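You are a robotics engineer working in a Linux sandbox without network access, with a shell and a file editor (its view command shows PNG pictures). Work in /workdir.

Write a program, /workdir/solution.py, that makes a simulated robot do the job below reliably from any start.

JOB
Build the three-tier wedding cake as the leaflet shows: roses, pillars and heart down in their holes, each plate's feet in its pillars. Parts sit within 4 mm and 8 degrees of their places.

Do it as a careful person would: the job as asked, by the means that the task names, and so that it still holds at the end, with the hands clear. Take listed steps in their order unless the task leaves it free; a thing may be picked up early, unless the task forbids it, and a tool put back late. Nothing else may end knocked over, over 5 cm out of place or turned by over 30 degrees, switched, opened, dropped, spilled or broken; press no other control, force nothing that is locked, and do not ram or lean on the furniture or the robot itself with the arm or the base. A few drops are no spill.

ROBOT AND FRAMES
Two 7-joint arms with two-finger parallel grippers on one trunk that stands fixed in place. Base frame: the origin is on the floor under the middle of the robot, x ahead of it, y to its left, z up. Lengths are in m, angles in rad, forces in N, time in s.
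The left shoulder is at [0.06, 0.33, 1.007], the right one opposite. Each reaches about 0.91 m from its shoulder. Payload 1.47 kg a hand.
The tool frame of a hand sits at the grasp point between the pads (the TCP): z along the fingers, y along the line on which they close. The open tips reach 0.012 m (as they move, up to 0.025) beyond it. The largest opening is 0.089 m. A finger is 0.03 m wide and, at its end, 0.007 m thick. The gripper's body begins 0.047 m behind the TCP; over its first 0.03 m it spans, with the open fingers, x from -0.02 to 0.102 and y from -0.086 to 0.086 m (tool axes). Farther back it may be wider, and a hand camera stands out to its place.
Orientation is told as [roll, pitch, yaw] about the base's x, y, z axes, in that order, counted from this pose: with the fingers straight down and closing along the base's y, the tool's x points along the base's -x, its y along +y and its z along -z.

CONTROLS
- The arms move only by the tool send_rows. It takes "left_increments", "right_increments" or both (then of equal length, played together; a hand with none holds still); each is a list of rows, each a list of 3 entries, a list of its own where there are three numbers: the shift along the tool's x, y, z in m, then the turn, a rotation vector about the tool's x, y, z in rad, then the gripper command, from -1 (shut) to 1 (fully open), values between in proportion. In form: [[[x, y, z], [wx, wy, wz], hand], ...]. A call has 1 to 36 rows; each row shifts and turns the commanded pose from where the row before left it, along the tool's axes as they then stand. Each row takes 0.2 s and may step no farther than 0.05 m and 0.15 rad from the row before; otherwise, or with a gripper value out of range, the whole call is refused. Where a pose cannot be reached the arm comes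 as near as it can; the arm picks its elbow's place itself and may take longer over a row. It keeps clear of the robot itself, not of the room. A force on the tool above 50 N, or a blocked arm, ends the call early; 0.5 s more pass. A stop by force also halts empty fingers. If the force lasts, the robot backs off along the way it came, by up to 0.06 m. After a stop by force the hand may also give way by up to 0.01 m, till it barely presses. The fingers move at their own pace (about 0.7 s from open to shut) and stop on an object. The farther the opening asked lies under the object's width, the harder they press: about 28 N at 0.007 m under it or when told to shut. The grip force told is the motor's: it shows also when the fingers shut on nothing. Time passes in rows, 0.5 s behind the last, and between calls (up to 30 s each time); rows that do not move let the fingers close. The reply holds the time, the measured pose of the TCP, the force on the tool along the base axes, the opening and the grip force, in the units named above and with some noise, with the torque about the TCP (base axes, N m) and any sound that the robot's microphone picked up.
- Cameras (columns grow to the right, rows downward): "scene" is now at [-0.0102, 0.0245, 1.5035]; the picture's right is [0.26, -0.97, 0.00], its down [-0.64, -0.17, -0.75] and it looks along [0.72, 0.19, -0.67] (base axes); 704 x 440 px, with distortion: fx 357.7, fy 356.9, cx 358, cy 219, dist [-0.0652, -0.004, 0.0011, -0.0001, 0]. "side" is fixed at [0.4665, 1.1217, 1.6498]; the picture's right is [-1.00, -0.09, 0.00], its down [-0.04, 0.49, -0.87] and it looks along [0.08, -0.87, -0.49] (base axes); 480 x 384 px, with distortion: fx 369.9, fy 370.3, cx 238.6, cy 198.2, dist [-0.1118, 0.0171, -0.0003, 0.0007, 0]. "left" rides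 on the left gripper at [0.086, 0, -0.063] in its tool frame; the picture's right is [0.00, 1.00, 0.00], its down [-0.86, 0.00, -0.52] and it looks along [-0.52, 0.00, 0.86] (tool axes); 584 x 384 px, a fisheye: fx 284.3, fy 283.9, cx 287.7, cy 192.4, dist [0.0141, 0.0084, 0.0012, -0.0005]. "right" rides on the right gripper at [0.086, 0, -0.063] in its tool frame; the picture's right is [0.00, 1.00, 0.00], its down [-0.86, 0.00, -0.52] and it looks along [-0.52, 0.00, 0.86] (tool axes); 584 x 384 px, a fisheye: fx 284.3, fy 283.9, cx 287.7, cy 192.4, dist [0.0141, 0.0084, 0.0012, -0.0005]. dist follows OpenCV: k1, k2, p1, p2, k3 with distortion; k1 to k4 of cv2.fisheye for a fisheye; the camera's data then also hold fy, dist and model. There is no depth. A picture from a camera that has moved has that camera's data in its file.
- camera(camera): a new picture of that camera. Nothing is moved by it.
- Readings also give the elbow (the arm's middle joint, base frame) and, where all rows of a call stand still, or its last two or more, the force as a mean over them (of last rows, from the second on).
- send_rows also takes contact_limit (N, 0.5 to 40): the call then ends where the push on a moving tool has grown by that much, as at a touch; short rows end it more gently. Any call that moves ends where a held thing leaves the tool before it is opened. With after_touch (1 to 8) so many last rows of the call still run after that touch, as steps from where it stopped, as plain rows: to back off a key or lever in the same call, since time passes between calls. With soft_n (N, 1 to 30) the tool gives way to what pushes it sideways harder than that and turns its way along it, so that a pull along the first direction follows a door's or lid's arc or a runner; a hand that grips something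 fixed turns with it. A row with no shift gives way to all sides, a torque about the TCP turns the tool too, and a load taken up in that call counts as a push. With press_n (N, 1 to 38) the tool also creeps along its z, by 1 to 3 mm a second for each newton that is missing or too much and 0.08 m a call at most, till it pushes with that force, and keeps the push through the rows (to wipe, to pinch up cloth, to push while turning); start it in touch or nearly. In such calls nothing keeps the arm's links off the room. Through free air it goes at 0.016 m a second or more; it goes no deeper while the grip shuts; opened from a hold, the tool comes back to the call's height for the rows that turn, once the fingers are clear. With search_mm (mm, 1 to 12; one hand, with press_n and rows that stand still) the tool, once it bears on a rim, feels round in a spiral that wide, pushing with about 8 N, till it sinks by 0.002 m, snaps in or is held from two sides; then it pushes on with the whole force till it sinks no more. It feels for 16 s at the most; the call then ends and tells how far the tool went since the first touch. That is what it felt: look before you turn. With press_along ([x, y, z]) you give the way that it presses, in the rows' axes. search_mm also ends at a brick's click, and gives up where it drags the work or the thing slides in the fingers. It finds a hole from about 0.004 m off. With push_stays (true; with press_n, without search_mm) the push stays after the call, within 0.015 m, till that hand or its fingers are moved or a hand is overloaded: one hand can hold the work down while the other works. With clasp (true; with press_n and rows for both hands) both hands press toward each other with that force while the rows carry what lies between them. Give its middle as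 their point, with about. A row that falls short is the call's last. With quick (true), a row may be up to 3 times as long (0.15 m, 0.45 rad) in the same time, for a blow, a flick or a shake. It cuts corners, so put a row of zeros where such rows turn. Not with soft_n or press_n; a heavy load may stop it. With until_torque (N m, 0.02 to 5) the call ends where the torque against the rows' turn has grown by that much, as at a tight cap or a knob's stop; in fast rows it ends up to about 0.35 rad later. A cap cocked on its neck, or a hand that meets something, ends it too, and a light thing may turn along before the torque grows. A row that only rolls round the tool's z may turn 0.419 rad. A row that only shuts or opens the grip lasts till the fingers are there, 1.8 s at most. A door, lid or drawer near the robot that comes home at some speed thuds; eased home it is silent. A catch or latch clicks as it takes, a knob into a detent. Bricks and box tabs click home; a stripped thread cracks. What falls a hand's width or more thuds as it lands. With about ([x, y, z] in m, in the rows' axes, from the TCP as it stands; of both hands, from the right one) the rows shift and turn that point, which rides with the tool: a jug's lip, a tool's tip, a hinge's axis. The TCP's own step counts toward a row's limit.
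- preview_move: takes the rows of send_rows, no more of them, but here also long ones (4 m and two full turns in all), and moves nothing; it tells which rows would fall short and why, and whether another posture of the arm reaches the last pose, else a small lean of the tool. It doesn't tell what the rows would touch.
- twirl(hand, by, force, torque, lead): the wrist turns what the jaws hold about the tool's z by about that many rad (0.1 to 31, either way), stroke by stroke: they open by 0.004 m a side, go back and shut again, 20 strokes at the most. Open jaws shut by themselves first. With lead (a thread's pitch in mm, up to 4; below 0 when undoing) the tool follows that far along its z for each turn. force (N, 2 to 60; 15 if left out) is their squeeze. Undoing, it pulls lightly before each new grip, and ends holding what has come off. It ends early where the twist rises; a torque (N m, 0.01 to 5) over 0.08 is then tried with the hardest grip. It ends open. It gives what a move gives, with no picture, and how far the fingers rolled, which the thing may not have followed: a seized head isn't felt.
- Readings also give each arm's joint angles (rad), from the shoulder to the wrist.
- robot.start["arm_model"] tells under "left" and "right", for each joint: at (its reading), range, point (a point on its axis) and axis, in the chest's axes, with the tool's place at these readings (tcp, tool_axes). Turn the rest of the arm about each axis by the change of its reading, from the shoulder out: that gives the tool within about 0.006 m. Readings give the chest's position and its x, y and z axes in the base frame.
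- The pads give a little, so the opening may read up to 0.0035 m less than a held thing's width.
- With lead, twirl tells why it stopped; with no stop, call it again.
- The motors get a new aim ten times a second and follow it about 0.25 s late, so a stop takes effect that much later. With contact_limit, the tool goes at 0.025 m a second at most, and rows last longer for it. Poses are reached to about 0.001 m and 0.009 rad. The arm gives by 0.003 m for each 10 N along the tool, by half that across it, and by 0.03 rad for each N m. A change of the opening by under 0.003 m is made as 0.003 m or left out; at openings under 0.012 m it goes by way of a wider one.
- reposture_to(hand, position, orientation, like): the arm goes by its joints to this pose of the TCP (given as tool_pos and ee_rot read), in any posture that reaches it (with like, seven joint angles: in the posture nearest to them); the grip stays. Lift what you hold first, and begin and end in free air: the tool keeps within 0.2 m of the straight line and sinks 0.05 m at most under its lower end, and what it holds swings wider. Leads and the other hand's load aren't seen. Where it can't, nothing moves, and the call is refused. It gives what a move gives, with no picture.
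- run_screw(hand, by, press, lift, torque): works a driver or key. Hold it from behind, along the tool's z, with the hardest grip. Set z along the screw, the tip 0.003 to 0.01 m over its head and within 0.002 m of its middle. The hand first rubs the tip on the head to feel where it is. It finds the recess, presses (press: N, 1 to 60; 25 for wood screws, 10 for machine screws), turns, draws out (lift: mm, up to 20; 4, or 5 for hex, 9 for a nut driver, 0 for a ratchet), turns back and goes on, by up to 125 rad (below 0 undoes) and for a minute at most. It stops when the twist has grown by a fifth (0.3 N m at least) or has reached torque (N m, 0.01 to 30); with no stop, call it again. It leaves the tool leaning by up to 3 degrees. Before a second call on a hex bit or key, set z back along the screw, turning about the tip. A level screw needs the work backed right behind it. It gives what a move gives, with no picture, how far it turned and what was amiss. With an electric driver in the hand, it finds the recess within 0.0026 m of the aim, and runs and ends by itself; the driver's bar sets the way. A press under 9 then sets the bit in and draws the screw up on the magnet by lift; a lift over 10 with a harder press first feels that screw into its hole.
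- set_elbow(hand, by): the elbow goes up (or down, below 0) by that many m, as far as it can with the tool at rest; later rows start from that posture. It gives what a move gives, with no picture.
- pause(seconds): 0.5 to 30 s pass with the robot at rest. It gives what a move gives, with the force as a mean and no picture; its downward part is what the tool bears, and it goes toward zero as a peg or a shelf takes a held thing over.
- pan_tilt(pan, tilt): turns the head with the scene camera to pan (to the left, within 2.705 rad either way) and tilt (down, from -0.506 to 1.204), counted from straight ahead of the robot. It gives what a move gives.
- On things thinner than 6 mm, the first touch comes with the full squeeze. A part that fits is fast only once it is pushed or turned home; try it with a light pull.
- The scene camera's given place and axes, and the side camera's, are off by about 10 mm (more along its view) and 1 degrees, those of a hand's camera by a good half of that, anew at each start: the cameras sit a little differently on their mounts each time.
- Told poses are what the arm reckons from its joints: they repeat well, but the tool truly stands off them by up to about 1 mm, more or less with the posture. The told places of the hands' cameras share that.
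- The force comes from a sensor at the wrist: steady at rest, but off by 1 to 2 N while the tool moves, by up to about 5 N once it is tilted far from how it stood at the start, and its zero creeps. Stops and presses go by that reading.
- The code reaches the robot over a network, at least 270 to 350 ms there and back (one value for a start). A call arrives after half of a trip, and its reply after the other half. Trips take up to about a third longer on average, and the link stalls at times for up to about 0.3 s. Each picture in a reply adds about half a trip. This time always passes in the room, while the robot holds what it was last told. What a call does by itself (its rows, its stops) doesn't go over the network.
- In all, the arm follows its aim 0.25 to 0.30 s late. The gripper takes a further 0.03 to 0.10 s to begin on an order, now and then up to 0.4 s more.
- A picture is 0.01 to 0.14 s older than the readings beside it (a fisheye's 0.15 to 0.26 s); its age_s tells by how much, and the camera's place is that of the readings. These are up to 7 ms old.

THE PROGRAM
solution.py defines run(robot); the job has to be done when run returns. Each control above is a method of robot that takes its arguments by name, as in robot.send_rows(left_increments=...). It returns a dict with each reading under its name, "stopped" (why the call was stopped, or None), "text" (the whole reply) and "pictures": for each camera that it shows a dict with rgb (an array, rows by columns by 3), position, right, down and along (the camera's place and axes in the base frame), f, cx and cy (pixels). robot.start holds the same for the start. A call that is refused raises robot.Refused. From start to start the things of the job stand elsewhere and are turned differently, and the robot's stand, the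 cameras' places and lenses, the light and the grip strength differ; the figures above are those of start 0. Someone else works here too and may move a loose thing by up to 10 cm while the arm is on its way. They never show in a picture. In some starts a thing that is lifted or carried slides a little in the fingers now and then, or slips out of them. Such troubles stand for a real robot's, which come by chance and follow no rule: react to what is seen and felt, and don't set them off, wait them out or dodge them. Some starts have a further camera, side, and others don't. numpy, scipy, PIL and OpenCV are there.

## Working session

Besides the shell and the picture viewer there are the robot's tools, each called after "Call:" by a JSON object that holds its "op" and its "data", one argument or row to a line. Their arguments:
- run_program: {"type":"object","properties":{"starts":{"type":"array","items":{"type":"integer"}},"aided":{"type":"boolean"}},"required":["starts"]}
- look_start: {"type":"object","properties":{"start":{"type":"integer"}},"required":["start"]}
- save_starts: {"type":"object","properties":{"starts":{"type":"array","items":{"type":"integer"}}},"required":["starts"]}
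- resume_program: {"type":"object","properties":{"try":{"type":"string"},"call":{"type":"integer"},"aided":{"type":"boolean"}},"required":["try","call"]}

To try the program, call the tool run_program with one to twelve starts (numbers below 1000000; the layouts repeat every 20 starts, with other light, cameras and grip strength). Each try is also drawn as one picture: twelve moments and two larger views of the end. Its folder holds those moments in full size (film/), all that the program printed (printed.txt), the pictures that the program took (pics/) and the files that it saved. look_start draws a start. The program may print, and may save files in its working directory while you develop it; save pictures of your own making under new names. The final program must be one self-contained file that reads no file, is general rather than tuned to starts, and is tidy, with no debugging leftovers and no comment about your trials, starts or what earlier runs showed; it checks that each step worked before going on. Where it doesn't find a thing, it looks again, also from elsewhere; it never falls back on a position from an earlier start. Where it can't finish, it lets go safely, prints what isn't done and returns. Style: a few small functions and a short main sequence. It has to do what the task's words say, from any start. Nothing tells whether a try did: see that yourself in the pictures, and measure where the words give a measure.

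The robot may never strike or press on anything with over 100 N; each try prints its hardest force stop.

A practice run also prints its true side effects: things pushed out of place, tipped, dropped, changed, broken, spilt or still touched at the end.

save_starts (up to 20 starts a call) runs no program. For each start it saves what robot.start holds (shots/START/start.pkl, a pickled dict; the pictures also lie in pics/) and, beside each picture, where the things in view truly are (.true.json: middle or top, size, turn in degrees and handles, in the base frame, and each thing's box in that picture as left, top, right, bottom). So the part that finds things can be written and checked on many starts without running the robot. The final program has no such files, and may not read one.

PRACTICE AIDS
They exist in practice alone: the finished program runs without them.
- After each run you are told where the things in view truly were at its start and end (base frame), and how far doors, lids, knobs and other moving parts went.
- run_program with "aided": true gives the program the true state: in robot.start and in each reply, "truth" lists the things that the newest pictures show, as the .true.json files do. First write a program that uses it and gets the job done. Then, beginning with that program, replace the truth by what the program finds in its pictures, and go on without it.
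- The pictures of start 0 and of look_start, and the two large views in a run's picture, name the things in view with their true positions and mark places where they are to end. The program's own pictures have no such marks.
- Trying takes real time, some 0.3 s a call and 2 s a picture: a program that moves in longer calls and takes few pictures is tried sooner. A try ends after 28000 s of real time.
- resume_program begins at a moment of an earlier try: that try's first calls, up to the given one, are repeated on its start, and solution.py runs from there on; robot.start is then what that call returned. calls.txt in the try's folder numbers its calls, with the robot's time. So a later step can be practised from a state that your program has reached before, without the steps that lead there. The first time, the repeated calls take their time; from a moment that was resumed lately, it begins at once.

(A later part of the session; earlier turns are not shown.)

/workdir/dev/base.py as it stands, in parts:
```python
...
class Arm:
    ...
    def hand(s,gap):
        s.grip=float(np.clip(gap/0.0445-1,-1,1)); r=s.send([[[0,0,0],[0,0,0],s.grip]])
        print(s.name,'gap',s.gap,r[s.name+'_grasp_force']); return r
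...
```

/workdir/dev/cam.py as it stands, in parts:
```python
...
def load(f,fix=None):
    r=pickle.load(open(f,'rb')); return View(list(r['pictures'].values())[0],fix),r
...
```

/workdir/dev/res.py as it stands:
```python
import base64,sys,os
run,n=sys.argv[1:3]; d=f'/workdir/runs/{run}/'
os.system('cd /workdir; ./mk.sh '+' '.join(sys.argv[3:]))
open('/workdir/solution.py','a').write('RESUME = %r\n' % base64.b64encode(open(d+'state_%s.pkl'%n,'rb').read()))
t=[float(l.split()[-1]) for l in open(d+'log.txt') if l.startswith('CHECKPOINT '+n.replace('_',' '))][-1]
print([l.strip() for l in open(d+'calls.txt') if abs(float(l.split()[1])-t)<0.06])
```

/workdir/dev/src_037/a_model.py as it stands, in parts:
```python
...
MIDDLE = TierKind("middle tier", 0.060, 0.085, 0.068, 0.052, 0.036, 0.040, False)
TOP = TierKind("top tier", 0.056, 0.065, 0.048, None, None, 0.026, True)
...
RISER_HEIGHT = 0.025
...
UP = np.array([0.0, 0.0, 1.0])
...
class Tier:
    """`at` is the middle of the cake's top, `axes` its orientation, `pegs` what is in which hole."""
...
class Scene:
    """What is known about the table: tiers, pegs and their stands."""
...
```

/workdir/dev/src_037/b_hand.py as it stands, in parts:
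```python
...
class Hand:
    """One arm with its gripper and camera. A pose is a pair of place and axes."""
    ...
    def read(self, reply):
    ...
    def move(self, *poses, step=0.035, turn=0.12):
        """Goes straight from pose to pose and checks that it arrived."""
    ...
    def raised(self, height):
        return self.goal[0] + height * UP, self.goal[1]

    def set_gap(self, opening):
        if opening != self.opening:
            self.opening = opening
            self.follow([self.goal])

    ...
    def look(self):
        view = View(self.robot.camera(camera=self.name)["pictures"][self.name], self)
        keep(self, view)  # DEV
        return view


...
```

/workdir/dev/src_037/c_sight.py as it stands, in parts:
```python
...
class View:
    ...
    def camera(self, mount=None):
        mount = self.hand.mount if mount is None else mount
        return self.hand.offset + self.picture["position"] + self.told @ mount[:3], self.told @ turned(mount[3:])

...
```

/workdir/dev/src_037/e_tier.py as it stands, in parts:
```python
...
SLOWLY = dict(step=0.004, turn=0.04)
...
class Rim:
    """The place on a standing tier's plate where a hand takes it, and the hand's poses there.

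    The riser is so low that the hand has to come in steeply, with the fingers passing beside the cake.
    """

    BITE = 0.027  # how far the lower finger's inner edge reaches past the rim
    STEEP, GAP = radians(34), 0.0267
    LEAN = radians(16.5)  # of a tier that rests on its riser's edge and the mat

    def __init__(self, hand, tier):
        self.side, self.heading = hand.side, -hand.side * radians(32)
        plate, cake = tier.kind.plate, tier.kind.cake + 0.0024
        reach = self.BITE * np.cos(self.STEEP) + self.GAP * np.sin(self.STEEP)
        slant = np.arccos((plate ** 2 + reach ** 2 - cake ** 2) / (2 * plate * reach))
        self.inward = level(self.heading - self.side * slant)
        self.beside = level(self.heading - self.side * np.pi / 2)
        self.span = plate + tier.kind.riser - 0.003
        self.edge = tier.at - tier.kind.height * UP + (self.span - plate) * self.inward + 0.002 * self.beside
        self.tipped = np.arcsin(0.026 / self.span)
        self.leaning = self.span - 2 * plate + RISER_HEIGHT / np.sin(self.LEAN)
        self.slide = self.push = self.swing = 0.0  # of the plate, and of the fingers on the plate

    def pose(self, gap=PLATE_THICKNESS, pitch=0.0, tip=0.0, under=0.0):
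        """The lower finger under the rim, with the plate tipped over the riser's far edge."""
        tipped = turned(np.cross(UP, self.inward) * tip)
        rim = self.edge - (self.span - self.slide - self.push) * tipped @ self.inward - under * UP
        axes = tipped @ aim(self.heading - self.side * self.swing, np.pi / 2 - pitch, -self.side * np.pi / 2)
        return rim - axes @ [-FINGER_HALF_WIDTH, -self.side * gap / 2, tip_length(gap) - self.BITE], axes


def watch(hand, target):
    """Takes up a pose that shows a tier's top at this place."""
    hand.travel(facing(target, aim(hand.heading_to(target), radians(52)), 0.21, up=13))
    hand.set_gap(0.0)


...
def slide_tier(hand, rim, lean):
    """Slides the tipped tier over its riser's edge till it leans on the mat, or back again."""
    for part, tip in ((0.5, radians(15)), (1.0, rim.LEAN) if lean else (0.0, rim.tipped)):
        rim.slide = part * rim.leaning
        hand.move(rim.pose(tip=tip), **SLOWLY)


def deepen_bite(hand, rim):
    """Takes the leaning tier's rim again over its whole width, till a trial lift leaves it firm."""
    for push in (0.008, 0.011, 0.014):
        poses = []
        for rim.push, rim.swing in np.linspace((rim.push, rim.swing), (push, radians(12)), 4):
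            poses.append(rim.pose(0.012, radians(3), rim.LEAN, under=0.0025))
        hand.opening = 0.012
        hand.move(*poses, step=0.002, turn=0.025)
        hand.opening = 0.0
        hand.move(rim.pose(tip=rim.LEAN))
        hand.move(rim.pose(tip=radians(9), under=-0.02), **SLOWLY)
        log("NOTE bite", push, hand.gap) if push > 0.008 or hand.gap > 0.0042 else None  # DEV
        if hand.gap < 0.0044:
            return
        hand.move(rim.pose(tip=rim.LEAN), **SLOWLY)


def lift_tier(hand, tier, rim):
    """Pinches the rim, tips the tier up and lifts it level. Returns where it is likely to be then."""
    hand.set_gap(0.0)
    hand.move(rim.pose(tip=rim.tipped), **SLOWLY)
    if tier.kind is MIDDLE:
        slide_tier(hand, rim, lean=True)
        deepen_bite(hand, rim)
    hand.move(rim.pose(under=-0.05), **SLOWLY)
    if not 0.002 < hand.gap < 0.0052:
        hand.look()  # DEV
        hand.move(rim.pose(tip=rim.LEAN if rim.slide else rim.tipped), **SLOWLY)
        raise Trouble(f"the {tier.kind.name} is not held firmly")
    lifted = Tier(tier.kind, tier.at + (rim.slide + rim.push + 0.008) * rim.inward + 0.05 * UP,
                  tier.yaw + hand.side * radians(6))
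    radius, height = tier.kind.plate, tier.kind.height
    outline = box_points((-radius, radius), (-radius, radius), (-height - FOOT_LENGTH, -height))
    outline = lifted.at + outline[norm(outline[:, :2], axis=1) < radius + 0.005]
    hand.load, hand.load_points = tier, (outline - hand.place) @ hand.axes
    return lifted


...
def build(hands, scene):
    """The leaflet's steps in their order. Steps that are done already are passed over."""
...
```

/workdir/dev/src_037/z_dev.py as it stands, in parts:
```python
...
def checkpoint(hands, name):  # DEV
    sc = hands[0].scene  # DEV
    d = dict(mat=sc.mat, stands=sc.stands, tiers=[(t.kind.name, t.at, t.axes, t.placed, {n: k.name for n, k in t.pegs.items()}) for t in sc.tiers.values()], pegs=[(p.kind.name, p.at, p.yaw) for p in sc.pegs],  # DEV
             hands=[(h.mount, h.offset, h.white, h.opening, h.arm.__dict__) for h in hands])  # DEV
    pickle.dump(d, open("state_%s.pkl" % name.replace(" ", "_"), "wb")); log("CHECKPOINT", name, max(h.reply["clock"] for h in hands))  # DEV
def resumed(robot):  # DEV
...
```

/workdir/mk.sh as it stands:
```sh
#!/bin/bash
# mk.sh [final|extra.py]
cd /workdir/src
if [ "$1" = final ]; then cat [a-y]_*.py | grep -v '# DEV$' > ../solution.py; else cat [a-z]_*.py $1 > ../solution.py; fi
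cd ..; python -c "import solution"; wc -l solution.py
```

Call:
{"op": "resume_program", "data": {
  "try": "037_start88883",
  "call": 396,
  "aided": true
}}

```text
start 88883: the program ran to its end; ended at 704 s after 3 calls; force stops 0; side effects: none; picture: runs/040_start88883/film.png
truly, at the start (base frame, m): bottom cake tier middle [0.776, 0.03, 0.779], turned -92.0 degrees; pink sugar rose middle [0.614, -0.37, 0.762], turned -92.0 degrees; pink sugar rose middle [0.615, -0.31, 0.762], turned -92.0 degrees; pink sugar rose middle [0.617, -0.25, 0.762], turned -92.0 degrees; pink sugar rose middle [0.619, -0.19, 0.762], turned -92.0 degrees; large red sugar rose middle [0.621, -0.13, 0.765], turned -92.0 degrees; long pillar middle [0.686, 0.208, 0.783], turned -92.0 degrees; long pillar middle [0.688, 0.27, 0.783], turned -92.0 degrees; long pillar middle [0.69, 0.332, 0.783], turned -92.0 degrees; long pillar middle [0.692, 0.394, 0.783], turned -92.0 degrees; middle cake tier middle [0.829, 0.294, 0.79], turned -92.0 degrees; small yellow sugar rose middle [0.684, -0.372, 0.76], turned -92.0 degrees; small yellow sugar rose middle [0.685, -0.312, 0.76], turned -92.0 degrees; small yellow sugar rose middle [0.687, -0.252, 0.76], turned -92.0 degrees; small yellow sugar rose middle [0.689, -0.192, 0.76], turned -92.0 degrees; short pillar middle [0.621, 0.21, 0.773], turned -92.0 degrees
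truly, at the end (base frame, m): bottom cake tier middle [0.776, 0.03, 0.779], turned -92.0 degrees; pink sugar rose middle [0.698, 0.033, 0.822], turned -57.0 degrees; pink sugar rose middle [0.774, -0.048, 0.822], turned -72.0 degrees; pink sugar rose middle [0.779, 0.11, 0.822], turned -69.0 degrees; long pillar middle [0.812, -0.008, 0.843], turned -104.0 degrees; long pillar middle [0.739, -0.006, 0.843], turned -123.0 degrees; long pillar middle [0.741, 0.068, 0.843], turned -124.0 degrees; middle cake tier middle [0.776, 0.03, 0.913], turned -92.0 degrees; small yellow sugar rose middle [0.725, 0.032, 0.945], turned -59.0 degrees; small yellow sugar rose middle [0.775, -0.022, 0.945], turned -70.0 degrees; small yellow sugar rose middle [0.778, 0.082, 0.945], turned -70.0 degrees; small yellow sugar rose middle [0.828, 0.029, 0.945], turned -91.0 degrees; short pillar middle [0.801, 0.003, 0.958], turned -84.0 degrees; short pillar middle [0.802, 0.054, 0.958], turned -112.0 degrees; short pillar middle [0.75, 0.005, 0.958], turned -139.0 degrees; short pillar middle [0.752, 0.056, 0.958], turned -103.0 degrees
```

```bash
cd /workdir && cat runs/040_start88883/printed.txt | cut -c1-420; ls runs/040_start88883/pics; ls shots | head -30; python - <<'E'
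import json,glob
f=sorted(glob.glob('/workdir/shots/*/pics/*scene.true.json'))
print(len(f))
if f:
    for t in json.load(open(f[0])):
        if any(w in str(t.get('name')) for w in ('tier','riser','holder','block','leaf','stand')): print({k:v for k,v in t.items() if k!='box'})
E
```

```text
451_scene.json
451_scene.png
0
1
10
11
12
13
14
15
16
17
18
19
2
3
4
5
6
7
8
9
20Traceback (most recent call last):
  File "<stdin>", line 6, in <module>
  File "<stdin>", line 6, in <genexpr>
AttributeError: 'str' object has no attribute 'get'
```

```bash
cd /workdir && python - <<'E'
import json,glob
f=sorted(glob.glob('/workdir/shots/3/pics/*.true.json'))
for g in f:
    d=json.load(open(g)); print(g, list(d.keys()))
    for k,v in d.items():
        if isinstance(v,list): print('  ',k,sorted(set(t['name'] for t in v if isinstance(t,dict))))
E
cat runs/040_start88883/printed.txt
```

```text
/workdir/shots/3/pics/000_left.true.json ['time_s', 'things']
   things ['bottom cake tier', 'large red sugar rose', 'long pillar', 'middle cake tier', 'pink sugar rose', 'short pillar', 'small yellow sugar rose']
/workdir/shots/3/pics/000_right.true.json ['time_s', 'things']
   things ['bottom cake tier', 'large red sugar rose', 'long pillar', 'middle cake tier', 'pink sugar rose', 'short pillar', 'small yellow sugar rose']
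/workdir/shots/3/pics/000_scene.true.json ['time_s', 'things']
   things ['bottom cake tier', 'large red sugar rose', 'long pillar', 'middle cake tier', 'pink sugar rose', 'short pillar', 'small yellow sugar rose']
/workdir/shots/3/pics/000_side.true.json ['time_s', 'things']
   things ['bottom cake tier', 'large red sugar rose', 'long pillar', 'middle cake tier', 'pink sugar rose', 'short pillar', 'small yellow sugar rose']
```

View /workdir/runs/040_start88883/pics/451_scene.png

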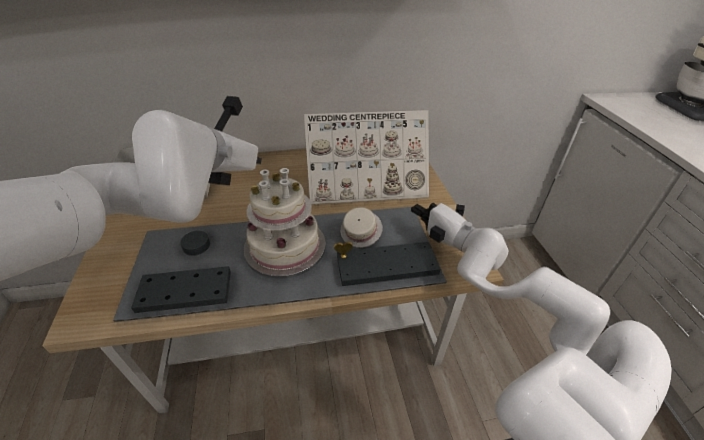

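```bash
cd /workdir && cat > src/x6.py <<'E'


def truth(robot, tag, words=("top t", "top c", "riser")):
    for t in robot.camera(camera="scene").get("truth", []):
        if any(w in t["name"] for w in words):
            print(tag, {k: v for k, v in t.items() if k != "box"})


def run(robot):
    robot.send_rows(right_increments=[[[0.01, 0, -0.02], [0, 0, 0], -1]] * 4)
    robot.pan_tilt(pan=-0.92, tilt=0.7)
    truth(robot, "after")
E
./mk.sh x6.py
```

```text
1283 solution.py
```

Call:
{"op": "resume_program", "data": {
  "try": "037_start88883",
  "call": 396,
  "aided": true
}}

```text
start 88883: the program ran to its end; ended at 705 s after 3 calls; force stops 0; side effects: none; picture: runs/041_start88883/film.png
truly, at the start (base frame, m): bottom cake tier middle [0.776, 0.03, 0.779], turned -92.0 degrees; pink sugar rose middle [0.614, -0.37, 0.762], turned -92.0 degrees; pink sugar rose middle [0.615, -0.31, 0.762], turned -92.0 degrees; pink sugar rose middle [0.617, -0.25, 0.762], turned -92.0 degrees; pink sugar rose middle [0.619, -0.19, 0.762], turned -92.0 degrees; large red sugar rose middle [0.621, -0.13, 0.765], turned -92.0 degrees; long pillar middle [0.686, 0.208, 0.783], turned -92.0 degrees; long pillar middle [0.688, 0.27, 0.783], turned -92.0 degrees; long pillar middle [0.69, 0.332, 0.783], turned -92.0 degrees; long pillar middle [0.692, 0.394, 0.783], turned -92.0 degrees; middle cake tier middle [0.829, 0.294, 0.79], turned -92.0 degrees; small yellow sugar rose middle [0.684, -0.372, 0.76], turned -92.0 degrees; small yellow sugar rose middle [0.685, -0.312, 0.76], turned -92.0 degrees; small yellow sugar rose middle [0.687, -0.252, 0.76], turned -92.0 degrees; small yellow sugar rose middle [0.689, -0.192, 0.76],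 turned -92.0 degrees; short pillar middle [0.621, 0.21, 0.773], turned -92.0 degrees
truly, at the end (base frame, m): bottom cake tier middle [0.776, 0.03, 0.779], turned -92.0 degrees; pink sugar rose middle [0.698, 0.033, 0.822], turned -57.0 degrees; pink sugar rose middle [0.774, -0.048, 0.822], turned -72.0 degrees; pink sugar rose middle [0.779, 0.11, 0.822], turned -69.0 degrees; long pillar middle [0.812, -0.008, 0.843], turned -104.0 degrees; long pillar middle [0.739, -0.006, 0.843], turned -123.0 degrees; long pillar middle [0.741, 0.068, 0.843], turned -124.0 degrees; middle cake tier middle [0.776, 0.03, 0.913], turned -92.0 degrees; small yellow sugar rose middle [0.725, 0.032, 0.945], turned -59.0 degrees; small yellow sugar rose middle [0.775, -0.022, 0.945], turned -70.0 degrees; small yellow sugar rose middle [0.778, 0.082, 0.945], turned -70.0 degrees; small yellow sugar rose middle [0.828, 0.029, 0.945], turned -91.0 degrees; short pillar middle [0.801, 0.003, 0.958], turned -84.0 degrees; short pillar middle [0.802, 0.054, 0.958], turned -112.0 degrees; short pillar middle [0.75, 0.005, 0.958], turned -139.0 degrees; short pillar middle [0.752, 0.056, 0.958], turned -103.0 degrees
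after {'name': 'top cake tier', 'centre': [0.787, -0.199, 0.782], 'size': [0.128, 0.128, 0.061], 'yaw': -85.0, 'tilt': 19, 'foot_top_z': [0.723, 0.84]}
```

```bash
cd /workdir && cat runs/041_start88883/printed.txt
```

```text
after {'name': 'top cake tier', 'centre': [0.787, -0.199, 0.782], 'size': [0.128, 0.128, 0.061], 'yaw': -85.0, 'tilt': 19, 'foot_top_z': [0.723, 0.84]}
```

```bash
cd /workdir && python - <<'E'
import re
p='src/e_tier.py'; s=open(p).read()
s=s.replace("""    LEAN = radians(16.5)  # of a tier that rests on its riser's edge and the mat
""","")
s=s.replace("""        self.leaning = self.span - 2 * plate + RISER_HEIGHT / np.sin(self.LEAN)
""","""        self.lean = np.arcsin(0.024 / plate)  # of the tier when it rests on its riser's edge and the mat
        self.leaning = self.span - 2 * plate + RISER_HEIGHT / np.sin(self.lean)
""")
s=s.replace("((0.5, radians(15)), (1.0, rim.LEAN) if lean","((0.5, rim.lean - radians(1.5)), (1.0, rim.lean) if lean")
s=s.replace("rim.pose(tip=radians(9), under=-0.02)","rim.pose(tip=rim.lean / 2, under=-0.02)")
s=s.replace("""    if tier.kind is MIDDLE:
        slide_tier(hand, rim, lean=True)
        deepen_bite(hand, rim)
""","""    slide_tier(hand, rim, lean=True)
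    deepen_bite(hand, rim)
""")
s=s.replace("rim.LEAN if rim.slide else rim.tipped","rim.lean").replace("rim.LEAN","rim.lean")
open(p,'w').write(s)
E
cat > src/x7.py <<'E'


_follow = Hand.follow
def tell(hand, tag):
    for t in hand.robot.camera(camera="scene").get("truth", []):
        if t["name"].startswith("top c"):
            c = hand.axes.T @ (np.array(t["centre"]) - hand.place) * 1e3
            print(tag, t["centre"], t["yaw"], t["tilt"], "tool", c.round(1), "bite %.1f" % (65 - np.hypot(c[0] + 15, max(0, c[2] - 24))), "gap", hand.gap, "F", hand.force, "q", hand.joints.round(2))
            return
    print(tag, "not listed")
def follow(self, poses, **o):
    r = _follow(self, poses, **o)
    if self.name == "right" and self.place[2] < 0.83 and self.place[0] > 0.78 and WATCH[0]: tell(self, len(poses))
    return r
WATCH = [0]
Hand.follow = follow
_reach = reach_rim
def reach_rim(hand, rim):
    hand.robot.pan_tilt(pan=-0.92, tilt=0.7); _reach(hand, rim); WATCH[0] = 1; tell(hand, "reached")
def seat_tier(*a): raise SystemExit
def run_resumed(robot):
    hands = resumed(robot)
    with suppress(SystemExit): build(hands, hands[0].scene)
E
ls runs/038_start88883/*.pkl | grep state; python dev/res.py 038_start88883 short_pillar x7.py
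```

```text
runs/038_start88883/state_heart.pkl
runs/038_start88883/state_long_pillar.pkl
runs/038_start88883/state_middle_tier.pkl
runs/038_start88883/state_pink_rose.pkl
runs/038_start88883/state_short_pillar.pkl
runs/038_start88883/state_top_tier.pkl
runs/038_start88883/state_yellow_rose.pkl
1293 solution.py
['397 687.2 s send_rows']
```

Call:
{"op": "resume_program", "data": {
  "try": "038_start88883",
  "call": 397,
  "aided": true
}}

```text
start 88883: the program ran to its end; ended at 737 s after 35 calls; force stops 0; side effects: tier top is still touched; picture: runs/042_start88883/film.png
truly, at the start (base frame, m): bottom cake tier middle [0.776, 0.03, 0.779], turned -92.0 degrees; pink sugar rose middle [0.614, -0.37, 0.762], turned -92.0 degrees; pink sugar rose middle [0.615, -0.31, 0.762], turned -92.0 degrees; pink sugar rose middle [0.617, -0.25, 0.762], turned -92.0 degrees; pink sugar rose middle [0.619, -0.19, 0.762], turned -92.0 degrees; large red sugar rose middle [0.621, -0.13, 0.765], turned -92.0 degrees; long pillar middle [0.686, 0.208, 0.783], turned -92.0 degrees; long pillar middle [0.688, 0.27, 0.783], turned -92.0 degrees; long pillar middle [0.69, 0.332, 0.783], turned -92.0 degrees; long pillar middle [0.692, 0.394, 0.783], turned -92.0 degrees; middle cake tier middle [0.829, 0.294, 0.79], turned -92.0 degrees; small yellow sugar rose middle [0.684, -0.372, 0.76], turned -92.0 degrees; small yellow sugar rose middle [0.685, -0.312, 0.76], turned -92.0 degrees; small yellow sugar rose middle [0.687, -0.252, 0.76], turned -92.0 degrees; small yellow sugar rose middle [0.689, -0.192, 0.76], turned -92.0 degrees; short pillar middle [0.621, 0.21, 0.773], turned -92.0 degrees
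truly, at the end (base frame, m): bottom cake tier middle [0.776, 0.03, 0.779], turned -92.0 degrees; pink sugar rose middle [0.697, 0.032, 0.822], turned -53.0 degrees; pink sugar rose middle [0.773, -0.048, 0.822], turned -77.0 degrees; pink sugar rose middle [0.779, 0.109, 0.822], turned -69.0 degrees; large red sugar rose middle [0.777, 0.029, 0.825], turned -85.0 degrees; long pillar middle [0.812, -0.007, 0.843], turned -117.0 degrees; long pillar middle [0.814, 0.066, 0.843], turned -112.0 degrees; long pillar middle [0.739, -0.005, 0.843], turned -118.0 degrees; long pillar middle [0.741, 0.068, 0.843], turned -120.0 degrees; middle cake tier middle [0.776, 0.031, 0.913], turned -92.0 degrees; small yellow sugar rose middle [0.724, 0.033, 0.945], turned -59.0 degrees; small yellow sugar rose middle [0.775, -0.021, 0.945], turned -70.0 degrees; small yellow sugar rose middle [0.778, 0.083, 0.945], turned -70.0 degrees; small yellow sugar rose middle [0.827, 0.029, 0.945], turned -115.0 degrees; short pillar middle [0.801, 0.004, 0.958], turned -77.0 degrees; short pillar middle [0.803, 0.055, 0.958], turned -106.0 degrees
reached not listed
1 not listed
12 not listed
4 not listed
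4 not listed
12 not listed
1 not listed
5 not listed
5 not listed
```

```bash
cd /workdir && cat runs/042_start88883/printed.txt; grep -E "NOTE|TROUBLE" runs/042_start88883/log.txt
```

```text
reached not listed
1 not listed
12 not listed
4 not listed
4 not listed
12 not listed
1 not listed
5 not listed
5 not listed
```

```bash
cd /workdir && grep -E "^right" runs/042_start88883/log.txt | tail -9 | cut -c1-200; python - <<'E'
import cv2,glob,numpy as np
fs=sorted(glob.glob('/workdir/runs/042_start88883/pics/*scene.png'))
ims=[cv2.imread(f)[150:330,0:220] for f in fs[-9:]]
ims=[cv2.resize(np.clip(i*(230/np.percentile(i,99.5)),0,255).astype(np.uint8),None,fx=1.5,fy=1.5) for i in ims]
cv2.imwrite('/workdir/dev/m.png',np.vstack([np.hstack(ims[i:i+3]) for i in (0,3,6)]))
E
```

```text
right rows 10 at [ 0.8344 -0.3031  0.7712] err [-0.3135  1.1733  0.0737] q [-0.52  1.2   0.8   1.37  0.78  0.04 -0.19] F [-0.7 -1.3  0.4] gap 0.0267 t 714.8 G 0.0 
right rows 1 at [ 0.837  -0.3055  0.7766] err [ 2.4433 -1.8133  5.4368] q [-0.52  1.21  0.82  1.37  0.78  0.04 -0.2 ] F [ 1.5 -2.3  4.8] gap 0.0081 t 717.4 G 27.8 
right rows 12 at [ 0.83   -0.3023  0.794 ] err [0.2904 0.5842 0.2257] q [-0.88  1.81  1.48  1.52  0.38 -0.16 -0.83] F [-0.8 -0.5  0. ] gap 0.0041 t 721.3 G 25.5 
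right rows 4 at [ 0.8313 -0.2884  0.7943] err [-0.1797  0.8041  0.1704] q [-0.84  1.78  1.47  1.52  0.37 -0.21 -0.83] F [-1.1 -0.8  0.9] gap 0.0041 t 723.5 G 26.8 
right rows 4 at [ 0.8331 -0.2768  0.7917] err [-0.0207 -0.2783  0.2596] q [-0.81  1.78  1.46  1.51  0.37 -0.22 -0.82] F [-1.3 -0.9  2. ] gap 0.0041 t 725.8 G 26.1 
right rows 12 at [ 0.8365 -0.2661  0.7883] err [ 0.0477 -0.7    -0.226 ] q [-0.71  1.48  1.17  1.39  0.51  0.08 -0.62] F [-0.9 -1.1  0.7] gap 0.0119 t 729.7 G 0.1 
right rows 1 at [ 0.836  -0.2661  0.7897] err [-0.1441  0.8212  2.1965] q [-0.74  1.54  1.22  1.38  0.5   0.11 -0.68] F [-0.3 -0.1  3.4] gap 0.0041 t 731.3 G 25.9 
right rows 5 at [ 0.8361 -0.2715  0.7953] err [ 0.4185 -1.0038 -1.1861] q [-0.79  1.66  1.32  1.35  0.51  0.22 -0.71] F [-1.  -0.9 -1.1] gap 0.0041 t 733.8 G 26.7 
right rows 5 at [ 0.8346 -0.2714  0.8144] err [-0.8929  0.5538 -0.5874] q [-0.83  1.76  1.41  1.34  0.55  0.3  -0.72] F [-0.8 -1.1 -1.1] gap 0.0041 t 736.3 G 26.1 
```

View /workdir/dev/m.png

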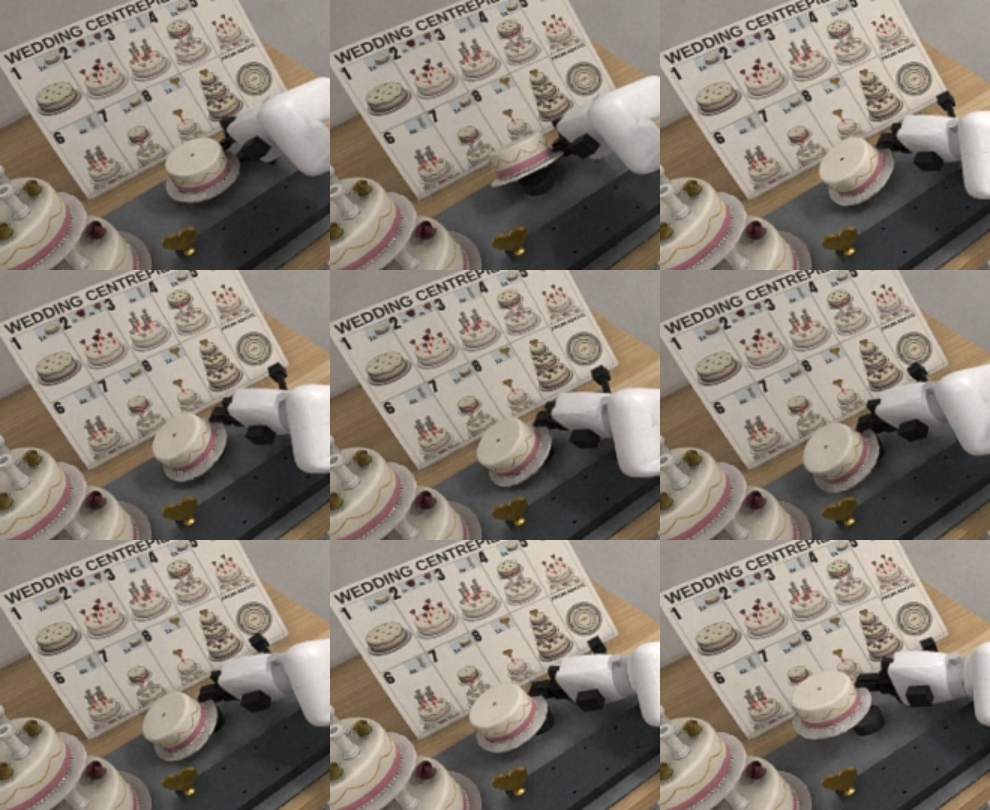

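```bash
cd /workdir && python dev/res.py 038_start88883 short_pillar
```

```text
1270 solution.py
['397 687.2 s send_rows']
```

Call:
{"op": "resume_program", "data": {
  "try": "038_start88883",
  "call": 397
}}

```text
start 88883: the program ran to its end; ended at 797 s after 63 calls; force stops 0; side effects: none; picture: runs/043_start88883/film.png
truly, at the start (base frame, m): bottom cake tier middle [0.776, 0.03, 0.779], turned -92.0 degrees; pink sugar rose middle [0.614, -0.37, 0.762], turned -92.0 degrees; pink sugar rose middle [0.615, -0.31, 0.762], turned -92.0 degrees; pink sugar rose middle [0.617, -0.25, 0.762], turned -92.0 degrees; pink sugar rose middle [0.619, -0.19, 0.762], turned -92.0 degrees; large red sugar rose middle [0.621, -0.13, 0.765], turned -92.0 degrees; long pillar middle [0.686, 0.208, 0.783], turned -92.0 degrees; long pillar middle [0.688, 0.27, 0.783], turned -92.0 degrees; long pillar middle [0.69, 0.332, 0.783], turned -92.0 degrees; long pillar middle [0.692, 0.394, 0.783], turned -92.0 degrees; middle cake tier middle [0.829, 0.294, 0.79], turned -92.0 degrees; small yellow sugar rose middle [0.684, -0.372, 0.76], turned -92.0 degrees; small yellow sugar rose middle [0.685, -0.312, 0.76], turned -92.0 degrees; small yellow sugar rose middle [0.687, -0.252, 0.76], turned -92.0 degrees; small yellow sugar rose middle [0.689, -0.192, 0.76], turned -92.0 degrees; short pillar middle [0.621, 0.21, 0.773], turned -92.0 degrees
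truly, at the end (base frame, m): bottom cake tier middle [0.776, 0.03, 0.779], turned -92.0 degrees; pink sugar rose middle [0.697, 0.032, 0.822], turned -53.0 degrees; pink sugar rose middle [0.773, -0.048, 0.822], turned -77.0 degrees; pink sugar rose middle [0.779, 0.109, 0.822], turned -69.0 degrees; pink sugar rose middle [0.855, 0.028, 0.822], turned -82.0 degrees; long pillar middle [0.812, -0.007, 0.843], turned -117.0 degrees; long pillar middle [0.739, -0.005, 0.843], turned -118.0 degrees; long pillar middle [0.741, 0.068, 0.843], turned -120.0 degrees; middle cake tier middle [0.776, 0.031, 0.913], turned -92.0 degrees; small yellow sugar rose middle [0.724, 0.033, 0.945], turned -59.0 degrees; small yellow sugar rose middle [0.775, -0.021, 0.945], turned -70.0 degrees; small yellow sugar rose middle [0.778, 0.083, 0.945], turned -70.0 degrees; short pillar middle [0.801, 0.004, 0.958], turned -77.0 degrees; short pillar middle [0.803, 0.055, 0.958], turned -106.0 degrees; short pillar middle [0.75, 0.006, 0.958], turned -130.0 degrees; short pillar middle [0.751, 0.056, 0.958], turned -103.0 degrees
The cake is built.
```

```bash
cd /workdir && cat runs/043_start88883/printed.txt; grep -E "NOTE|TROUBLE|held|tier (down|error)|measured" runs/043_start88883/log.txt
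```

```text
The cake is built.
measured top tier [ 0.8283 -0.2334  0.819 ] [ 0.      0.     -1.1281] 1 0.0
measured top tier [0.7676 0.0224 1.0718] [ 0.      0.     -0.5055] 1 0.0
  held [-61.3 -54.1  43.8]
measured top tier [0.776  0.0282 1.0621] [ 0.      0.     -2.3503] 1 0.0
  held [-61.4 -53.6  43.9]
tier down -1.34
measured top tier [0.7755 0.0289 1.049 ] [ 0.    0.   -1.72] 1 0.0
tier error [-0.7785  0.2864 -0.0002]
measured top tier [0.7755 0.0289 1.049 ] [ 0.      0.     -1.7567] 1 0.0
```

```bash
cd /workdir && cat runs/03[27]_start*/printed.txt | sort | uniq -c; head -c 1200 dev/slide.py; echo; grep -h "left the tool" runs/03[28]_start*/log.txt | wc -l; for d in runs/032_start* runs/038_start*; do echo -n "$(basename $d) retries: "; grep -c "^try" $d/log.txt; done
```

```text
      1 Not in place: 1 x heart, top tier
     17 The cake is built.
      1 Trouble: the right arm did not arrive (stopped in row 1 (right hand): the arm was blocked; the commanded pose is now the measured one)
      1 Trouble: the right arm did not arrive (stopped in row 8 (right hand): the held thing left the tool; the commanded pose is now the measured one)
      4 Trouble: the top tier was not found
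import sys,glob,re; sys.path.insert(0,'/workdir/dev')
from off import *
from solution import *
ims=[];lab=[]
for d in sorted(sum([glob.glob('/workdir/runs/%s_start*'%r) for r in sys.argv[1:]],[])):
    run=d.split('/')[-1]; out=[]
    for k,t in enumerate(open(d+'/log.txt').read().split('=== ')[1:]):
        if not t.startswith('peg'): continue
        ns=[int(x) for x in re.findall(r'picture (\d+)',t)]
        if len(ns)<4: continue
        a,b=[load(run,n) for n in ns[1:3]]
        kind={k.name.split()[0]:k for k in (RED,PINK,YELLOW,LONG,SHORT,HEART)}[t.split()[1]]
        pos=[]
        for v in (a,b):
            place,axes=v.tool; seat=place-kind.grip*UP+PEG_AHEAD*level(bearing(axes[:,2])); h=level(bearing(axes[:,2]))
            pts=grid(seat+mark_height(kind)*UP,(0.03,kind.radius*0.6),0.0002,np.c_[h,np.cross(UP,h),UP])
            if kind.colour=='white':
                pts=grid(seat+mark_height(kind)*UP,0.025,0.0002); val,p=peak(socket_score(v,kind,pts),pts); pos.append((p-seat)@h)
            else:
                m=likeness(v.colours(pts),'gold' if kind.colour=='gold' else 'petal')>0.5
                pos.append(((pts[m]-seat)@h).mean() if m.any() else np.nan)
        s=
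0
032_start60 retries: 19
032_start63 retries: 18
032_start64 retries: 19
032_start65 retries: 18
032_start66 retries: 20
032_start67 retries: 19
032_start68 retries: 18
032_start69 retries: 18
038_start88883 retries: 19
```

```bash
cd /workdir && python - <<'E'
p='src/e_tier.py'; s=open(p).read()
s=s.replace("    for push in (0.008, 0.011, 0.014):\n","    for push in 0.095 * rim.plate + np.array([0.0, 0.003, 0.006]):\n")
s=s.replace("""        plate, cake = tier.kind.plate, tier.kind.cake + 0.0024
""","""        self.plate = plate = tier.kind.plate
        cake = tier.kind.cake + 0.0024
""")
s=s.replace("if push > 0.008 or hand.gap","if push > 0.096 * rim.plate or hand.gap")
open(p,'w').write(s)
E
cat > src/x8.py <<'E'


def run(robot):
    scene = Scene()
    hand = Hand.__new__(Hand)
    hand.robot, hand.name, hand.scene, hand.offset, hand.side = robot, "right", scene, np.zeros(3), -1
    hand.read(robot.pause(seconds=0.5)); hand.goal, hand.opening = hand.pose, 0.0
    rim = Rim(hand, Tier(TOP, [0.83, -0.23, 0.819], 0))
    rim.edge = rim.edge + hand.place - rim.pose(tip=rim.tipped)[0]
    slide_tier(hand, rim, lean=True); print(hand.gap)
    deepen_bite(hand, rim); print(hand.gap)
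    hand.move(rim.pose(under=-0.05), **SLOWLY); print(hand.gap)
    hand.look = None
    robot.camera(camera="right")
    hand.move(hand.raised(0.2), step=0.015); print(hand.gap)
    robot.camera(camera="right")
E
./mk.sh x8.py
```

```text
1287 solution.py
```

Call:
{"op": "resume_program", "data": {
  "try": "037_start88883",
  "call": 395
}}

```text
start 88883: the program ran to its end; ended at 718 s after 10 calls; force stops 0; side effects: tier top is still touched; picture: runs/044_start88883/film.png
truly, at the start (base frame, m): bottom cake tier middle [0.776, 0.03, 0.779], turned -92.0 degrees; pink sugar rose middle [0.614, -0.37, 0.762], turned -92.0 degrees; pink sugar rose middle [0.615, -0.31, 0.762], turned -92.0 degrees; pink sugar rose middle [0.617, -0.25, 0.762], turned -92.0 degrees; pink sugar rose middle [0.619, -0.19, 0.762], turned -92.0 degrees; large red sugar rose middle [0.621, -0.13, 0.765], turned -92.0 degrees; long pillar middle [0.686, 0.208, 0.783], turned -92.0 degrees; long pillar middle [0.688, 0.27, 0.783], turned -92.0 degrees; long pillar middle [0.69, 0.332, 0.783], turned -92.0 degrees; long pillar middle [0.692, 0.394, 0.783], turned -92.0 degrees; middle cake tier middle [0.829, 0.294, 0.79], turned -92.0 degrees; small yellow sugar rose middle [0.684, -0.372, 0.76], turned -92.0 degrees; small yellow sugar rose middle [0.685, -0.312, 0.76], turned -92.0 degrees; small yellow sugar rose middle [0.687, -0.252, 0.76], turned -92.0 degrees; small yellow sugar rose middle [0.689, -0.192, 0.76], turned -92.0 degrees; short pillar middle [0.621, 0.21, 0.773], turned -92.0 degrees
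truly, at the end (base frame, m): bottom cake tier middle [0.776, 0.03, 0.779], turned -92.0 degrees; pink sugar rose middle [0.698, 0.033, 0.822], turned -57.0 degrees; pink sugar rose middle [0.774, -0.048, 0.822], turned -72.0 degrees; pink sugar rose middle [0.779, 0.11, 0.822], turned -69.0 degrees; pink sugar rose middle [0.856, 0.028, 0.822], turned -82.0 degrees; large red sugar rose middle [0.776, 0.03, 0.825], turned -85.0 degrees; long pillar middle [0.812, -0.008, 0.843], turned -104.0 degrees; long pillar middle [0.814, 0.066, 0.843], turned -98.0 degrees; long pillar middle [0.739, -0.006, 0.843], turned -123.0 degrees; long pillar middle [0.741, 0.068, 0.843], turned -124.0 degrees; middle cake tier middle [0.776, 0.03, 0.913], turned -92.0 degrees; small yellow sugar rose middle [0.725, 0.032, 0.945], turned -59.0 degrees; small yellow sugar rose middle [0.775, -0.022, 0.945], turned -70.0 degrees; small yellow sugar rose middle [0.778, 0.082, 0.945], turned -70.0 degrees; small yellow sugar rose middle [0.828, 0.029, 0.945], turned -91.0 degrees; short pillar middle [0.801, 0.003, 0.958], turned -84.0 degrees
0.0041
0.0041
0.0041
0.0041
```

```bash
cd /workdir && cat > src/x9.py <<'E'


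def tell(robot, side, tag):
    for pan in (0.95, 1.05, 0.88):
        robot.pan_tilt(pan=pan * side, tilt=0.7)
        for t in robot.camera(camera="scene").get("truth", []):
            if t["name"].startswith("top c" if side < 0 else "middle c"):
                print(tag, t["centre"], t["yaw"], t["tilt"]); return
    print(tag, "not listed")
def lift_tier(hand, tier, rim):
    hand.set_gap(0.0)
    hand.move(rim.pose(tip=rim.tipped), **SLOWLY)
    slide_tier(hand, rim, lean=True)
    deepen_bite(hand, rim)
    DROP(hand, rim)
    hand.opening = 0.03; hand.follow([hand.goal])
    hand.move((hand.goal[0] - 0.04 * rim.inward + 0.02 * UP, hand.goal[1]), step=0.01)
    hand.set_gap(0.0)
    watch(hand, tier.at); hand.look()
    print("was", tier.at); tell(hand.robot, hand.side, "lies")
    checkpoint(HANDS, "dropped")
    raise SystemExit
def run_resumed(robot):
    global HANDS
    HANDS = hands = resumed(robot)
    with suppress(SystemExit): build(hands, hands[0].scene)
def DROP(hand, rim): hand.move(rim.pose(under=-0.045), **SLOWLY)
E
python dev/res.py 038_start88883 short_pillar x9.py
```

```text
1298 solution.py
['397 687.2 s send_rows']
```

Call:
{"op": "resume_program", "data": {
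  "try": "038_start88883",
  "call": 397,
  "aided": true
}}

```text
start 88883: the program ran to its end; ended at 747 s after 39 calls; force stops 0; side effects: none; picture: runs/045_start88883/film.png
truly, at the start (base frame, m): bottom cake tier middle [0.776, 0.03, 0.779], turned -92.0 degrees; pink sugar rose middle [0.614, -0.37, 0.762], turned -92.0 degrees; pink sugar rose middle [0.615, -0.31, 0.762], turned -92.0 degrees; pink sugar rose middle [0.617, -0.25, 0.762], turned -92.0 degrees; pink sugar rose middle [0.619, -0.19, 0.762], turned -92.0 degrees; large red sugar rose middle [0.621, -0.13, 0.765], turned -92.0 degrees; long pillar middle [0.686, 0.208, 0.783], turned -92.0 degrees; long pillar middle [0.688, 0.27, 0.783], turned -92.0 degrees; long pillar middle [0.69, 0.332, 0.783], turned -92.0 degrees; long pillar middle [0.692, 0.394, 0.783], turned -92.0 degrees; middle cake tier middle [0.829, 0.294, 0.79], turned -92.0 degrees; small yellow sugar rose middle [0.684, -0.372, 0.76], turned -92.0 degrees; small yellow sugar rose middle [0.685, -0.312, 0.76], turned -92.0 degrees; small yellow sugar rose middle [0.687, -0.252, 0.76], turned -92.0 degrees; small yellow sugar rose middle [0.689, -0.192, 0.76], turned -92.0 degrees; short pillar middle [0.621, 0.21, 0.773], turned -92.0 degrees
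truly, at the end (base frame, m): bottom cake tier middle [0.776, 0.03, 0.779], turned -92.0 degrees; pink sugar rose middle [0.697, 0.032, 0.822], turned -53.0 degrees; pink sugar rose middle [0.773, -0.048, 0.822], turned -77.0 degrees; pink sugar rose middle [0.779, 0.109, 0.822], turned -69.0 degrees; pink sugar rose middle [0.855, 0.028, 0.822], turned -82.0 degrees; large red sugar rose middle [0.777, 0.029, 0.825], turned -85.0 degrees; long pillar middle [0.812, -0.007, 0.843], turned -117.0 degrees; long pillar middle [0.814, 0.066, 0.843], turned -112.0 degrees; long pillar middle [0.739, -0.005, 0.843], turned -118.0 degrees; long pillar middle [0.741, 0.068, 0.843], turned -120.0 degrees; middle cake tier middle [0.776, 0.031, 0.913], turned -92.0 degrees; small yellow sugar rose middle [0.724, 0.033, 0.945], turned -59.0 degrees; small yellow sugar rose middle [0.775, -0.021, 0.945], turned -70.0 degrees; small yellow sugar rose middle [0.778, 0.083, 0.945], turned -70.0 degrees; small yellow sugar rose middle [0.827, 0.029, 0.945], turned -115.0 degrees; short pillar middle [0.801, 0.004, 0.958], turned -77.0 degrees
was [ 0.828  -0.2338  0.819 ]
lies not listed
```

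```bash
cd /workdir && python dev/res.py 038_start88883 long_pillar x9.py
```

```text
1298 solution.py
['218 370.6 s send_rows']
```

Call:
{"op": "resume_program", "data": {
  "try": "038_start88883",
  "call": 218,
  "aided": true
}}

```text
start 88883: the program ran to its end; ended at 429 s after 36 calls; force stops 0; side effects: none; picture: runs/046_start88883/film.png
truly, at the start (base frame, m): bottom cake tier middle [0.776, 0.03, 0.779], turned -92.0 degrees; pink sugar rose middle [0.614, -0.37, 0.762], turned -92.0 degrees; pink sugar rose middle [0.615, -0.31, 0.762], turned -92.0 degrees; pink sugar rose middle [0.617, -0.25, 0.762], turned -92.0 degrees; pink sugar rose middle [0.619, -0.19, 0.762], turned -92.0 degrees; large red sugar rose middle [0.621, -0.13, 0.765], turned -92.0 degrees; long pillar middle [0.686, 0.208, 0.783], turned -92.0 degrees; long pillar middle [0.688, 0.27, 0.783], turned -92.0 degrees; long pillar middle [0.69, 0.332, 0.783], turned -92.0 degrees; long pillar middle [0.692, 0.394, 0.783], turned -92.0 degrees; middle cake tier middle [0.829, 0.294, 0.79], turned -92.0 degrees; small yellow sugar rose middle [0.684, -0.372, 0.76], turned -92.0 degrees; small yellow sugar rose middle [0.685, -0.312, 0.76], turned -92.0 degrees; small yellow sugar rose middle [0.687, -0.252, 0.76], turned -92.0 degrees; small yellow sugar rose middle [0.689, -0.192, 0.76], turned -92.0 degrees; short pillar middle [0.621, 0.21, 0.773], turned -92.0 degrees
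truly, at the end (base frame, m): bottom cake tier middle [0.776, 0.03, 0.779], turned -92.0 degrees; pink sugar rose middle [0.697, 0.032, 0.822], turned -53.0 degrees; pink sugar rose middle [0.773, -0.048, 0.822], turned -77.0 degrees; pink sugar rose middle [0.779, 0.109, 0.822], turned -69.0 degrees; pink sugar rose middle [0.855, 0.028, 0.822], turned -82.0 degrees; large red sugar rose middle [0.777, 0.029, 0.825], turned -85.0 degrees; long pillar middle [0.812, -0.007, 0.843], turned -117.0 degrees; long pillar middle [0.814, 0.066, 0.843], turned -112.0 degrees; long pillar middle [0.739, -0.005, 0.843], turned -119.0 degrees; long pillar middle [0.741, 0.068, 0.843], turned -120.0 degrees; middle cake tier middle [0.825, 0.233, 0.785], turned -83.0 degrees; small yellow sugar rose middle [0.684, -0.372, 0.76], turned -92.0 degrees; small yellow sugar rose middle [0.685, -0.312, 0.76], turned -92.0 degrees; small yellow sugar rose middle [0.687, -0.252, 0.76], turned -92.0 degrees; small yellow sugar rose middle [0.689, -0.192, 0.76], turned -92.0 degrees; short pillar middle [0.621, 0.21, 0.773], turned -92.0 degrees
was [0.8307 0.2922 0.8229]
lies [0.825, 0.233, 0.785] -83.0 15
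```

```bash
cd /workdir && python - <<'E'
import cv2,glob,numpy as np
rows=[]
for r,n in (('045','right'),('046','left')):
    a=cv2.imread(sorted(glob.glob(f'/workdir/runs/{r}_start88883/pics/*{n}.png'))[-1])
    rows.append(a)
rows=[np.clip(i*(230/np.percentile(i,99.5)),0,255).astype(np.uint8) for i in rows]
cv2.imwrite('/workdir/dev/m.png',np.hstack(rows))
E
```

```text
(no output)
```

View /workdir/dev/m.png

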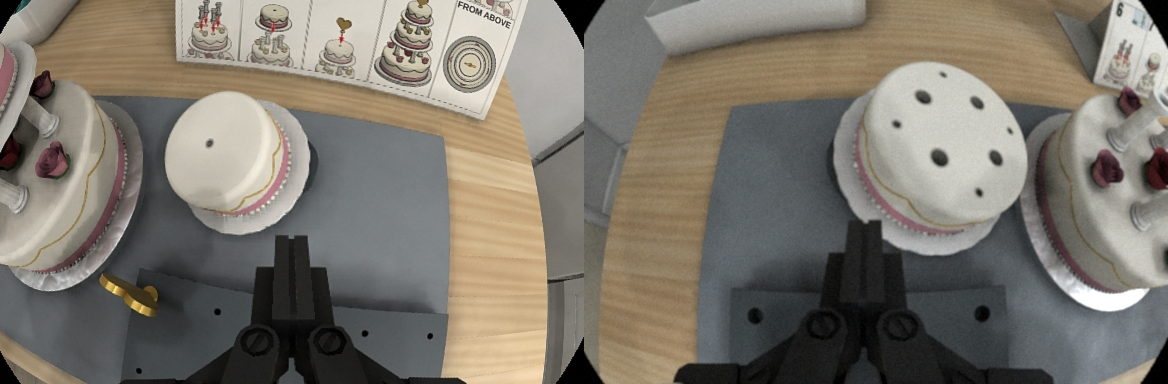

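```bash
cd /workdir && cp dev/final_a.py solution.py && diff -r src dev/src_037 | grep -v "^Only" | head -80; cat dev/off.py; ls runs | tail -8; ls runs/045_start88883; tail -3 runs/045_start88883/calls.txt; tail -3 runs/046_start88883/calls.txt
```

```text
diff -r src/e_tier.py dev/src_037/e_tier.py
14a15
>     LEAN = radians(16.5)  # of a tier that rests on its riser's edge and the mat
18,19c19
<         self.plate = plate = tier.kind.plate
<         cake = tier.kind.cake + 0.0024
---
>         plate, cake = tier.kind.plate, tier.kind.cake + 0.0024
27,28c27
<         self.lean = np.arcsin(0.024 / plate)  # of the tier when it rests on its riser's edge and the mat
<         self.leaning = self.span - 2 * plate + RISER_HEIGHT / np.sin(self.lean)
---
>         self.leaning = self.span - 2 * plate + RISER_HEIGHT / np.sin(self.LEAN)
86c85
<     for part, tip in ((0.5, rim.lean - radians(1.5)), (1.0, rim.lean) if lean else (0.0, rim.tipped)):
---
>     for part, tip in ((0.5, radians(15)), (1.0, rim.LEAN) if lean else (0.0, rim.tipped)):
93c92
<     for push in 0.095 * rim.plate + np.array([0.0, 0.003, 0.006]):
---
>     for push in (0.008, 0.011, 0.014):
96c95
<             poses.append(rim.pose(0.012, radians(3), rim.lean, under=0.0025))
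---
>             poses.append(rim.pose(0.012, radians(3), rim.LEAN, under=0.0025))
100,102c99,101
<         hand.move(rim.pose(tip=rim.lean))
<         hand.move(rim.pose(tip=rim.lean / 2, under=-0.02), **SLOWLY)
<         log("NOTE bite", push, hand.gap) if push > 0.096 * rim.plate or hand.gap > 0.0042 else None  # DEV
---
>         hand.move(rim.pose(tip=rim.LEAN))
>         hand.move(rim.pose(tip=radians(9), under=-0.02), **SLOWLY)
>         log("NOTE bite", push, hand.gap) if push > 0.008 or hand.gap > 0.0042 else None  # DEV
105c104
<         hand.move(rim.pose(tip=rim.lean), **SLOWLY)
---
>         hand.move(rim.pose(tip=rim.LEAN), **SLOWLY)
112,113c111,113
<     slide_tier(hand, rim, lean=True)
<     deepen_bite(hand, rim)
---
>     if tier.kind is MIDDLE:
>         slide_tier(hand, rim, lean=True)
>         deepen_bite(hand, rim)
117c117
<         hand.move(rim.pose(tip=rim.lean), **SLOWLY)
---
>         hand.move(rim.pose(tip=rim.LEAN if rim.slide else rim.tipped), **SLOWLY)
132c132
<         hand.move(rim.pose(tip=rim.lean), **SLOWLY)
---
>         hand.move(rim.pose(tip=rim.LEAN if rim.slide else rim.tipped), **SLOWLY)
import sys, pickle, glob, types, numpy as np, cv2
sys.path.insert(0, '/workdir')
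import solution as S
S.log = lambda *a: print(*[round(float(x), 4) if isinstance(x, (float, np.floating)) else x for x in a])
def load(run, n):
    d = pickle.load(open(f'/workdir/runs/{run}/v{n:03d}.pkl', 'rb'))
    h = types.SimpleNamespace(pose=d['pose'], mount=d['mount'], offset=d['offset'], white=d['white'], name=d['name'], gap=d['gap'], side=1 if d['name']=='left' else -1)
    return S.View(d['picture'], h)
def mont(ims, cols=3, out='/workdir/dev/m.png', scale=1.0, labels=None):
    ims = [np.ascontiguousarray(i if i.ndim == 3 else np.dstack([i]*3)).astype(np.uint8) for i in ims]
    if scale != 1: ims = [cv2.resize(i, None, fx=scale, fy=scale, interpolation=cv2.INTER_AREA if scale < 1 else cv2.INTER_CUBIC) for i in ims]
    H, W = max(i.shape[0] for i in ims), max(i.shape[1] for i in ims)
    rows = -(-len(ims) // cols)
    M = np.zeros((rows * H, cols * W, 3), np.uint8)
    for k, i in enumerate(ims):
        i = i.copy()
        if labels is not None: cv2.putText(i, str(labels[k]), (4, 16), cv2.FONT_HERSHEY_SIMPLEX, 0.55, (0, 0, 255), 2)
        M[k // cols * H:k // cols * H + i.shape[0], k % cols * W:k % cols * W + i.shape[1]] = i
    cv2.imwrite(out, M[..., ::-1])
if __name__ == '__main__':
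    run = sys.argv[1]; ns = []
    for a in sys.argv[2].split(','):
        ns += list(range(int(a.split('-')[0]), int(a.split('-')[-1]) + 1))
    cols = int(sys.argv[3]) if len(sys.argv) > 3 else 3
    scale = float(sys.argv[4]) if len(sys.argv) > 4 else 1.0
    mont([load(run, n).picture['rgb'] for n in ns], cols, scale=scale, labels=ns)
039_start88883
040_start88883
041_start88883
042_start88883
043_start88883
044_start88883
045_start88883
046_start88883
calls.txt
film
film.png
log.txt
pics
printed.txt
solution.py
state_dropped.pkl
state_long_pillar.pkl
state_pink_rose.pkl
state_short_pillar.pkl
state_yellow_rose.pkl
v001.pkl
v002.pkl
v003.pkl
v004.pkl
434 745.0 s camera
435 746.6 s pan_tilt
436 747.0 s camera
252 426.5 s camera
253 428.6 s pan_tilt
254 429.0 s camera
```

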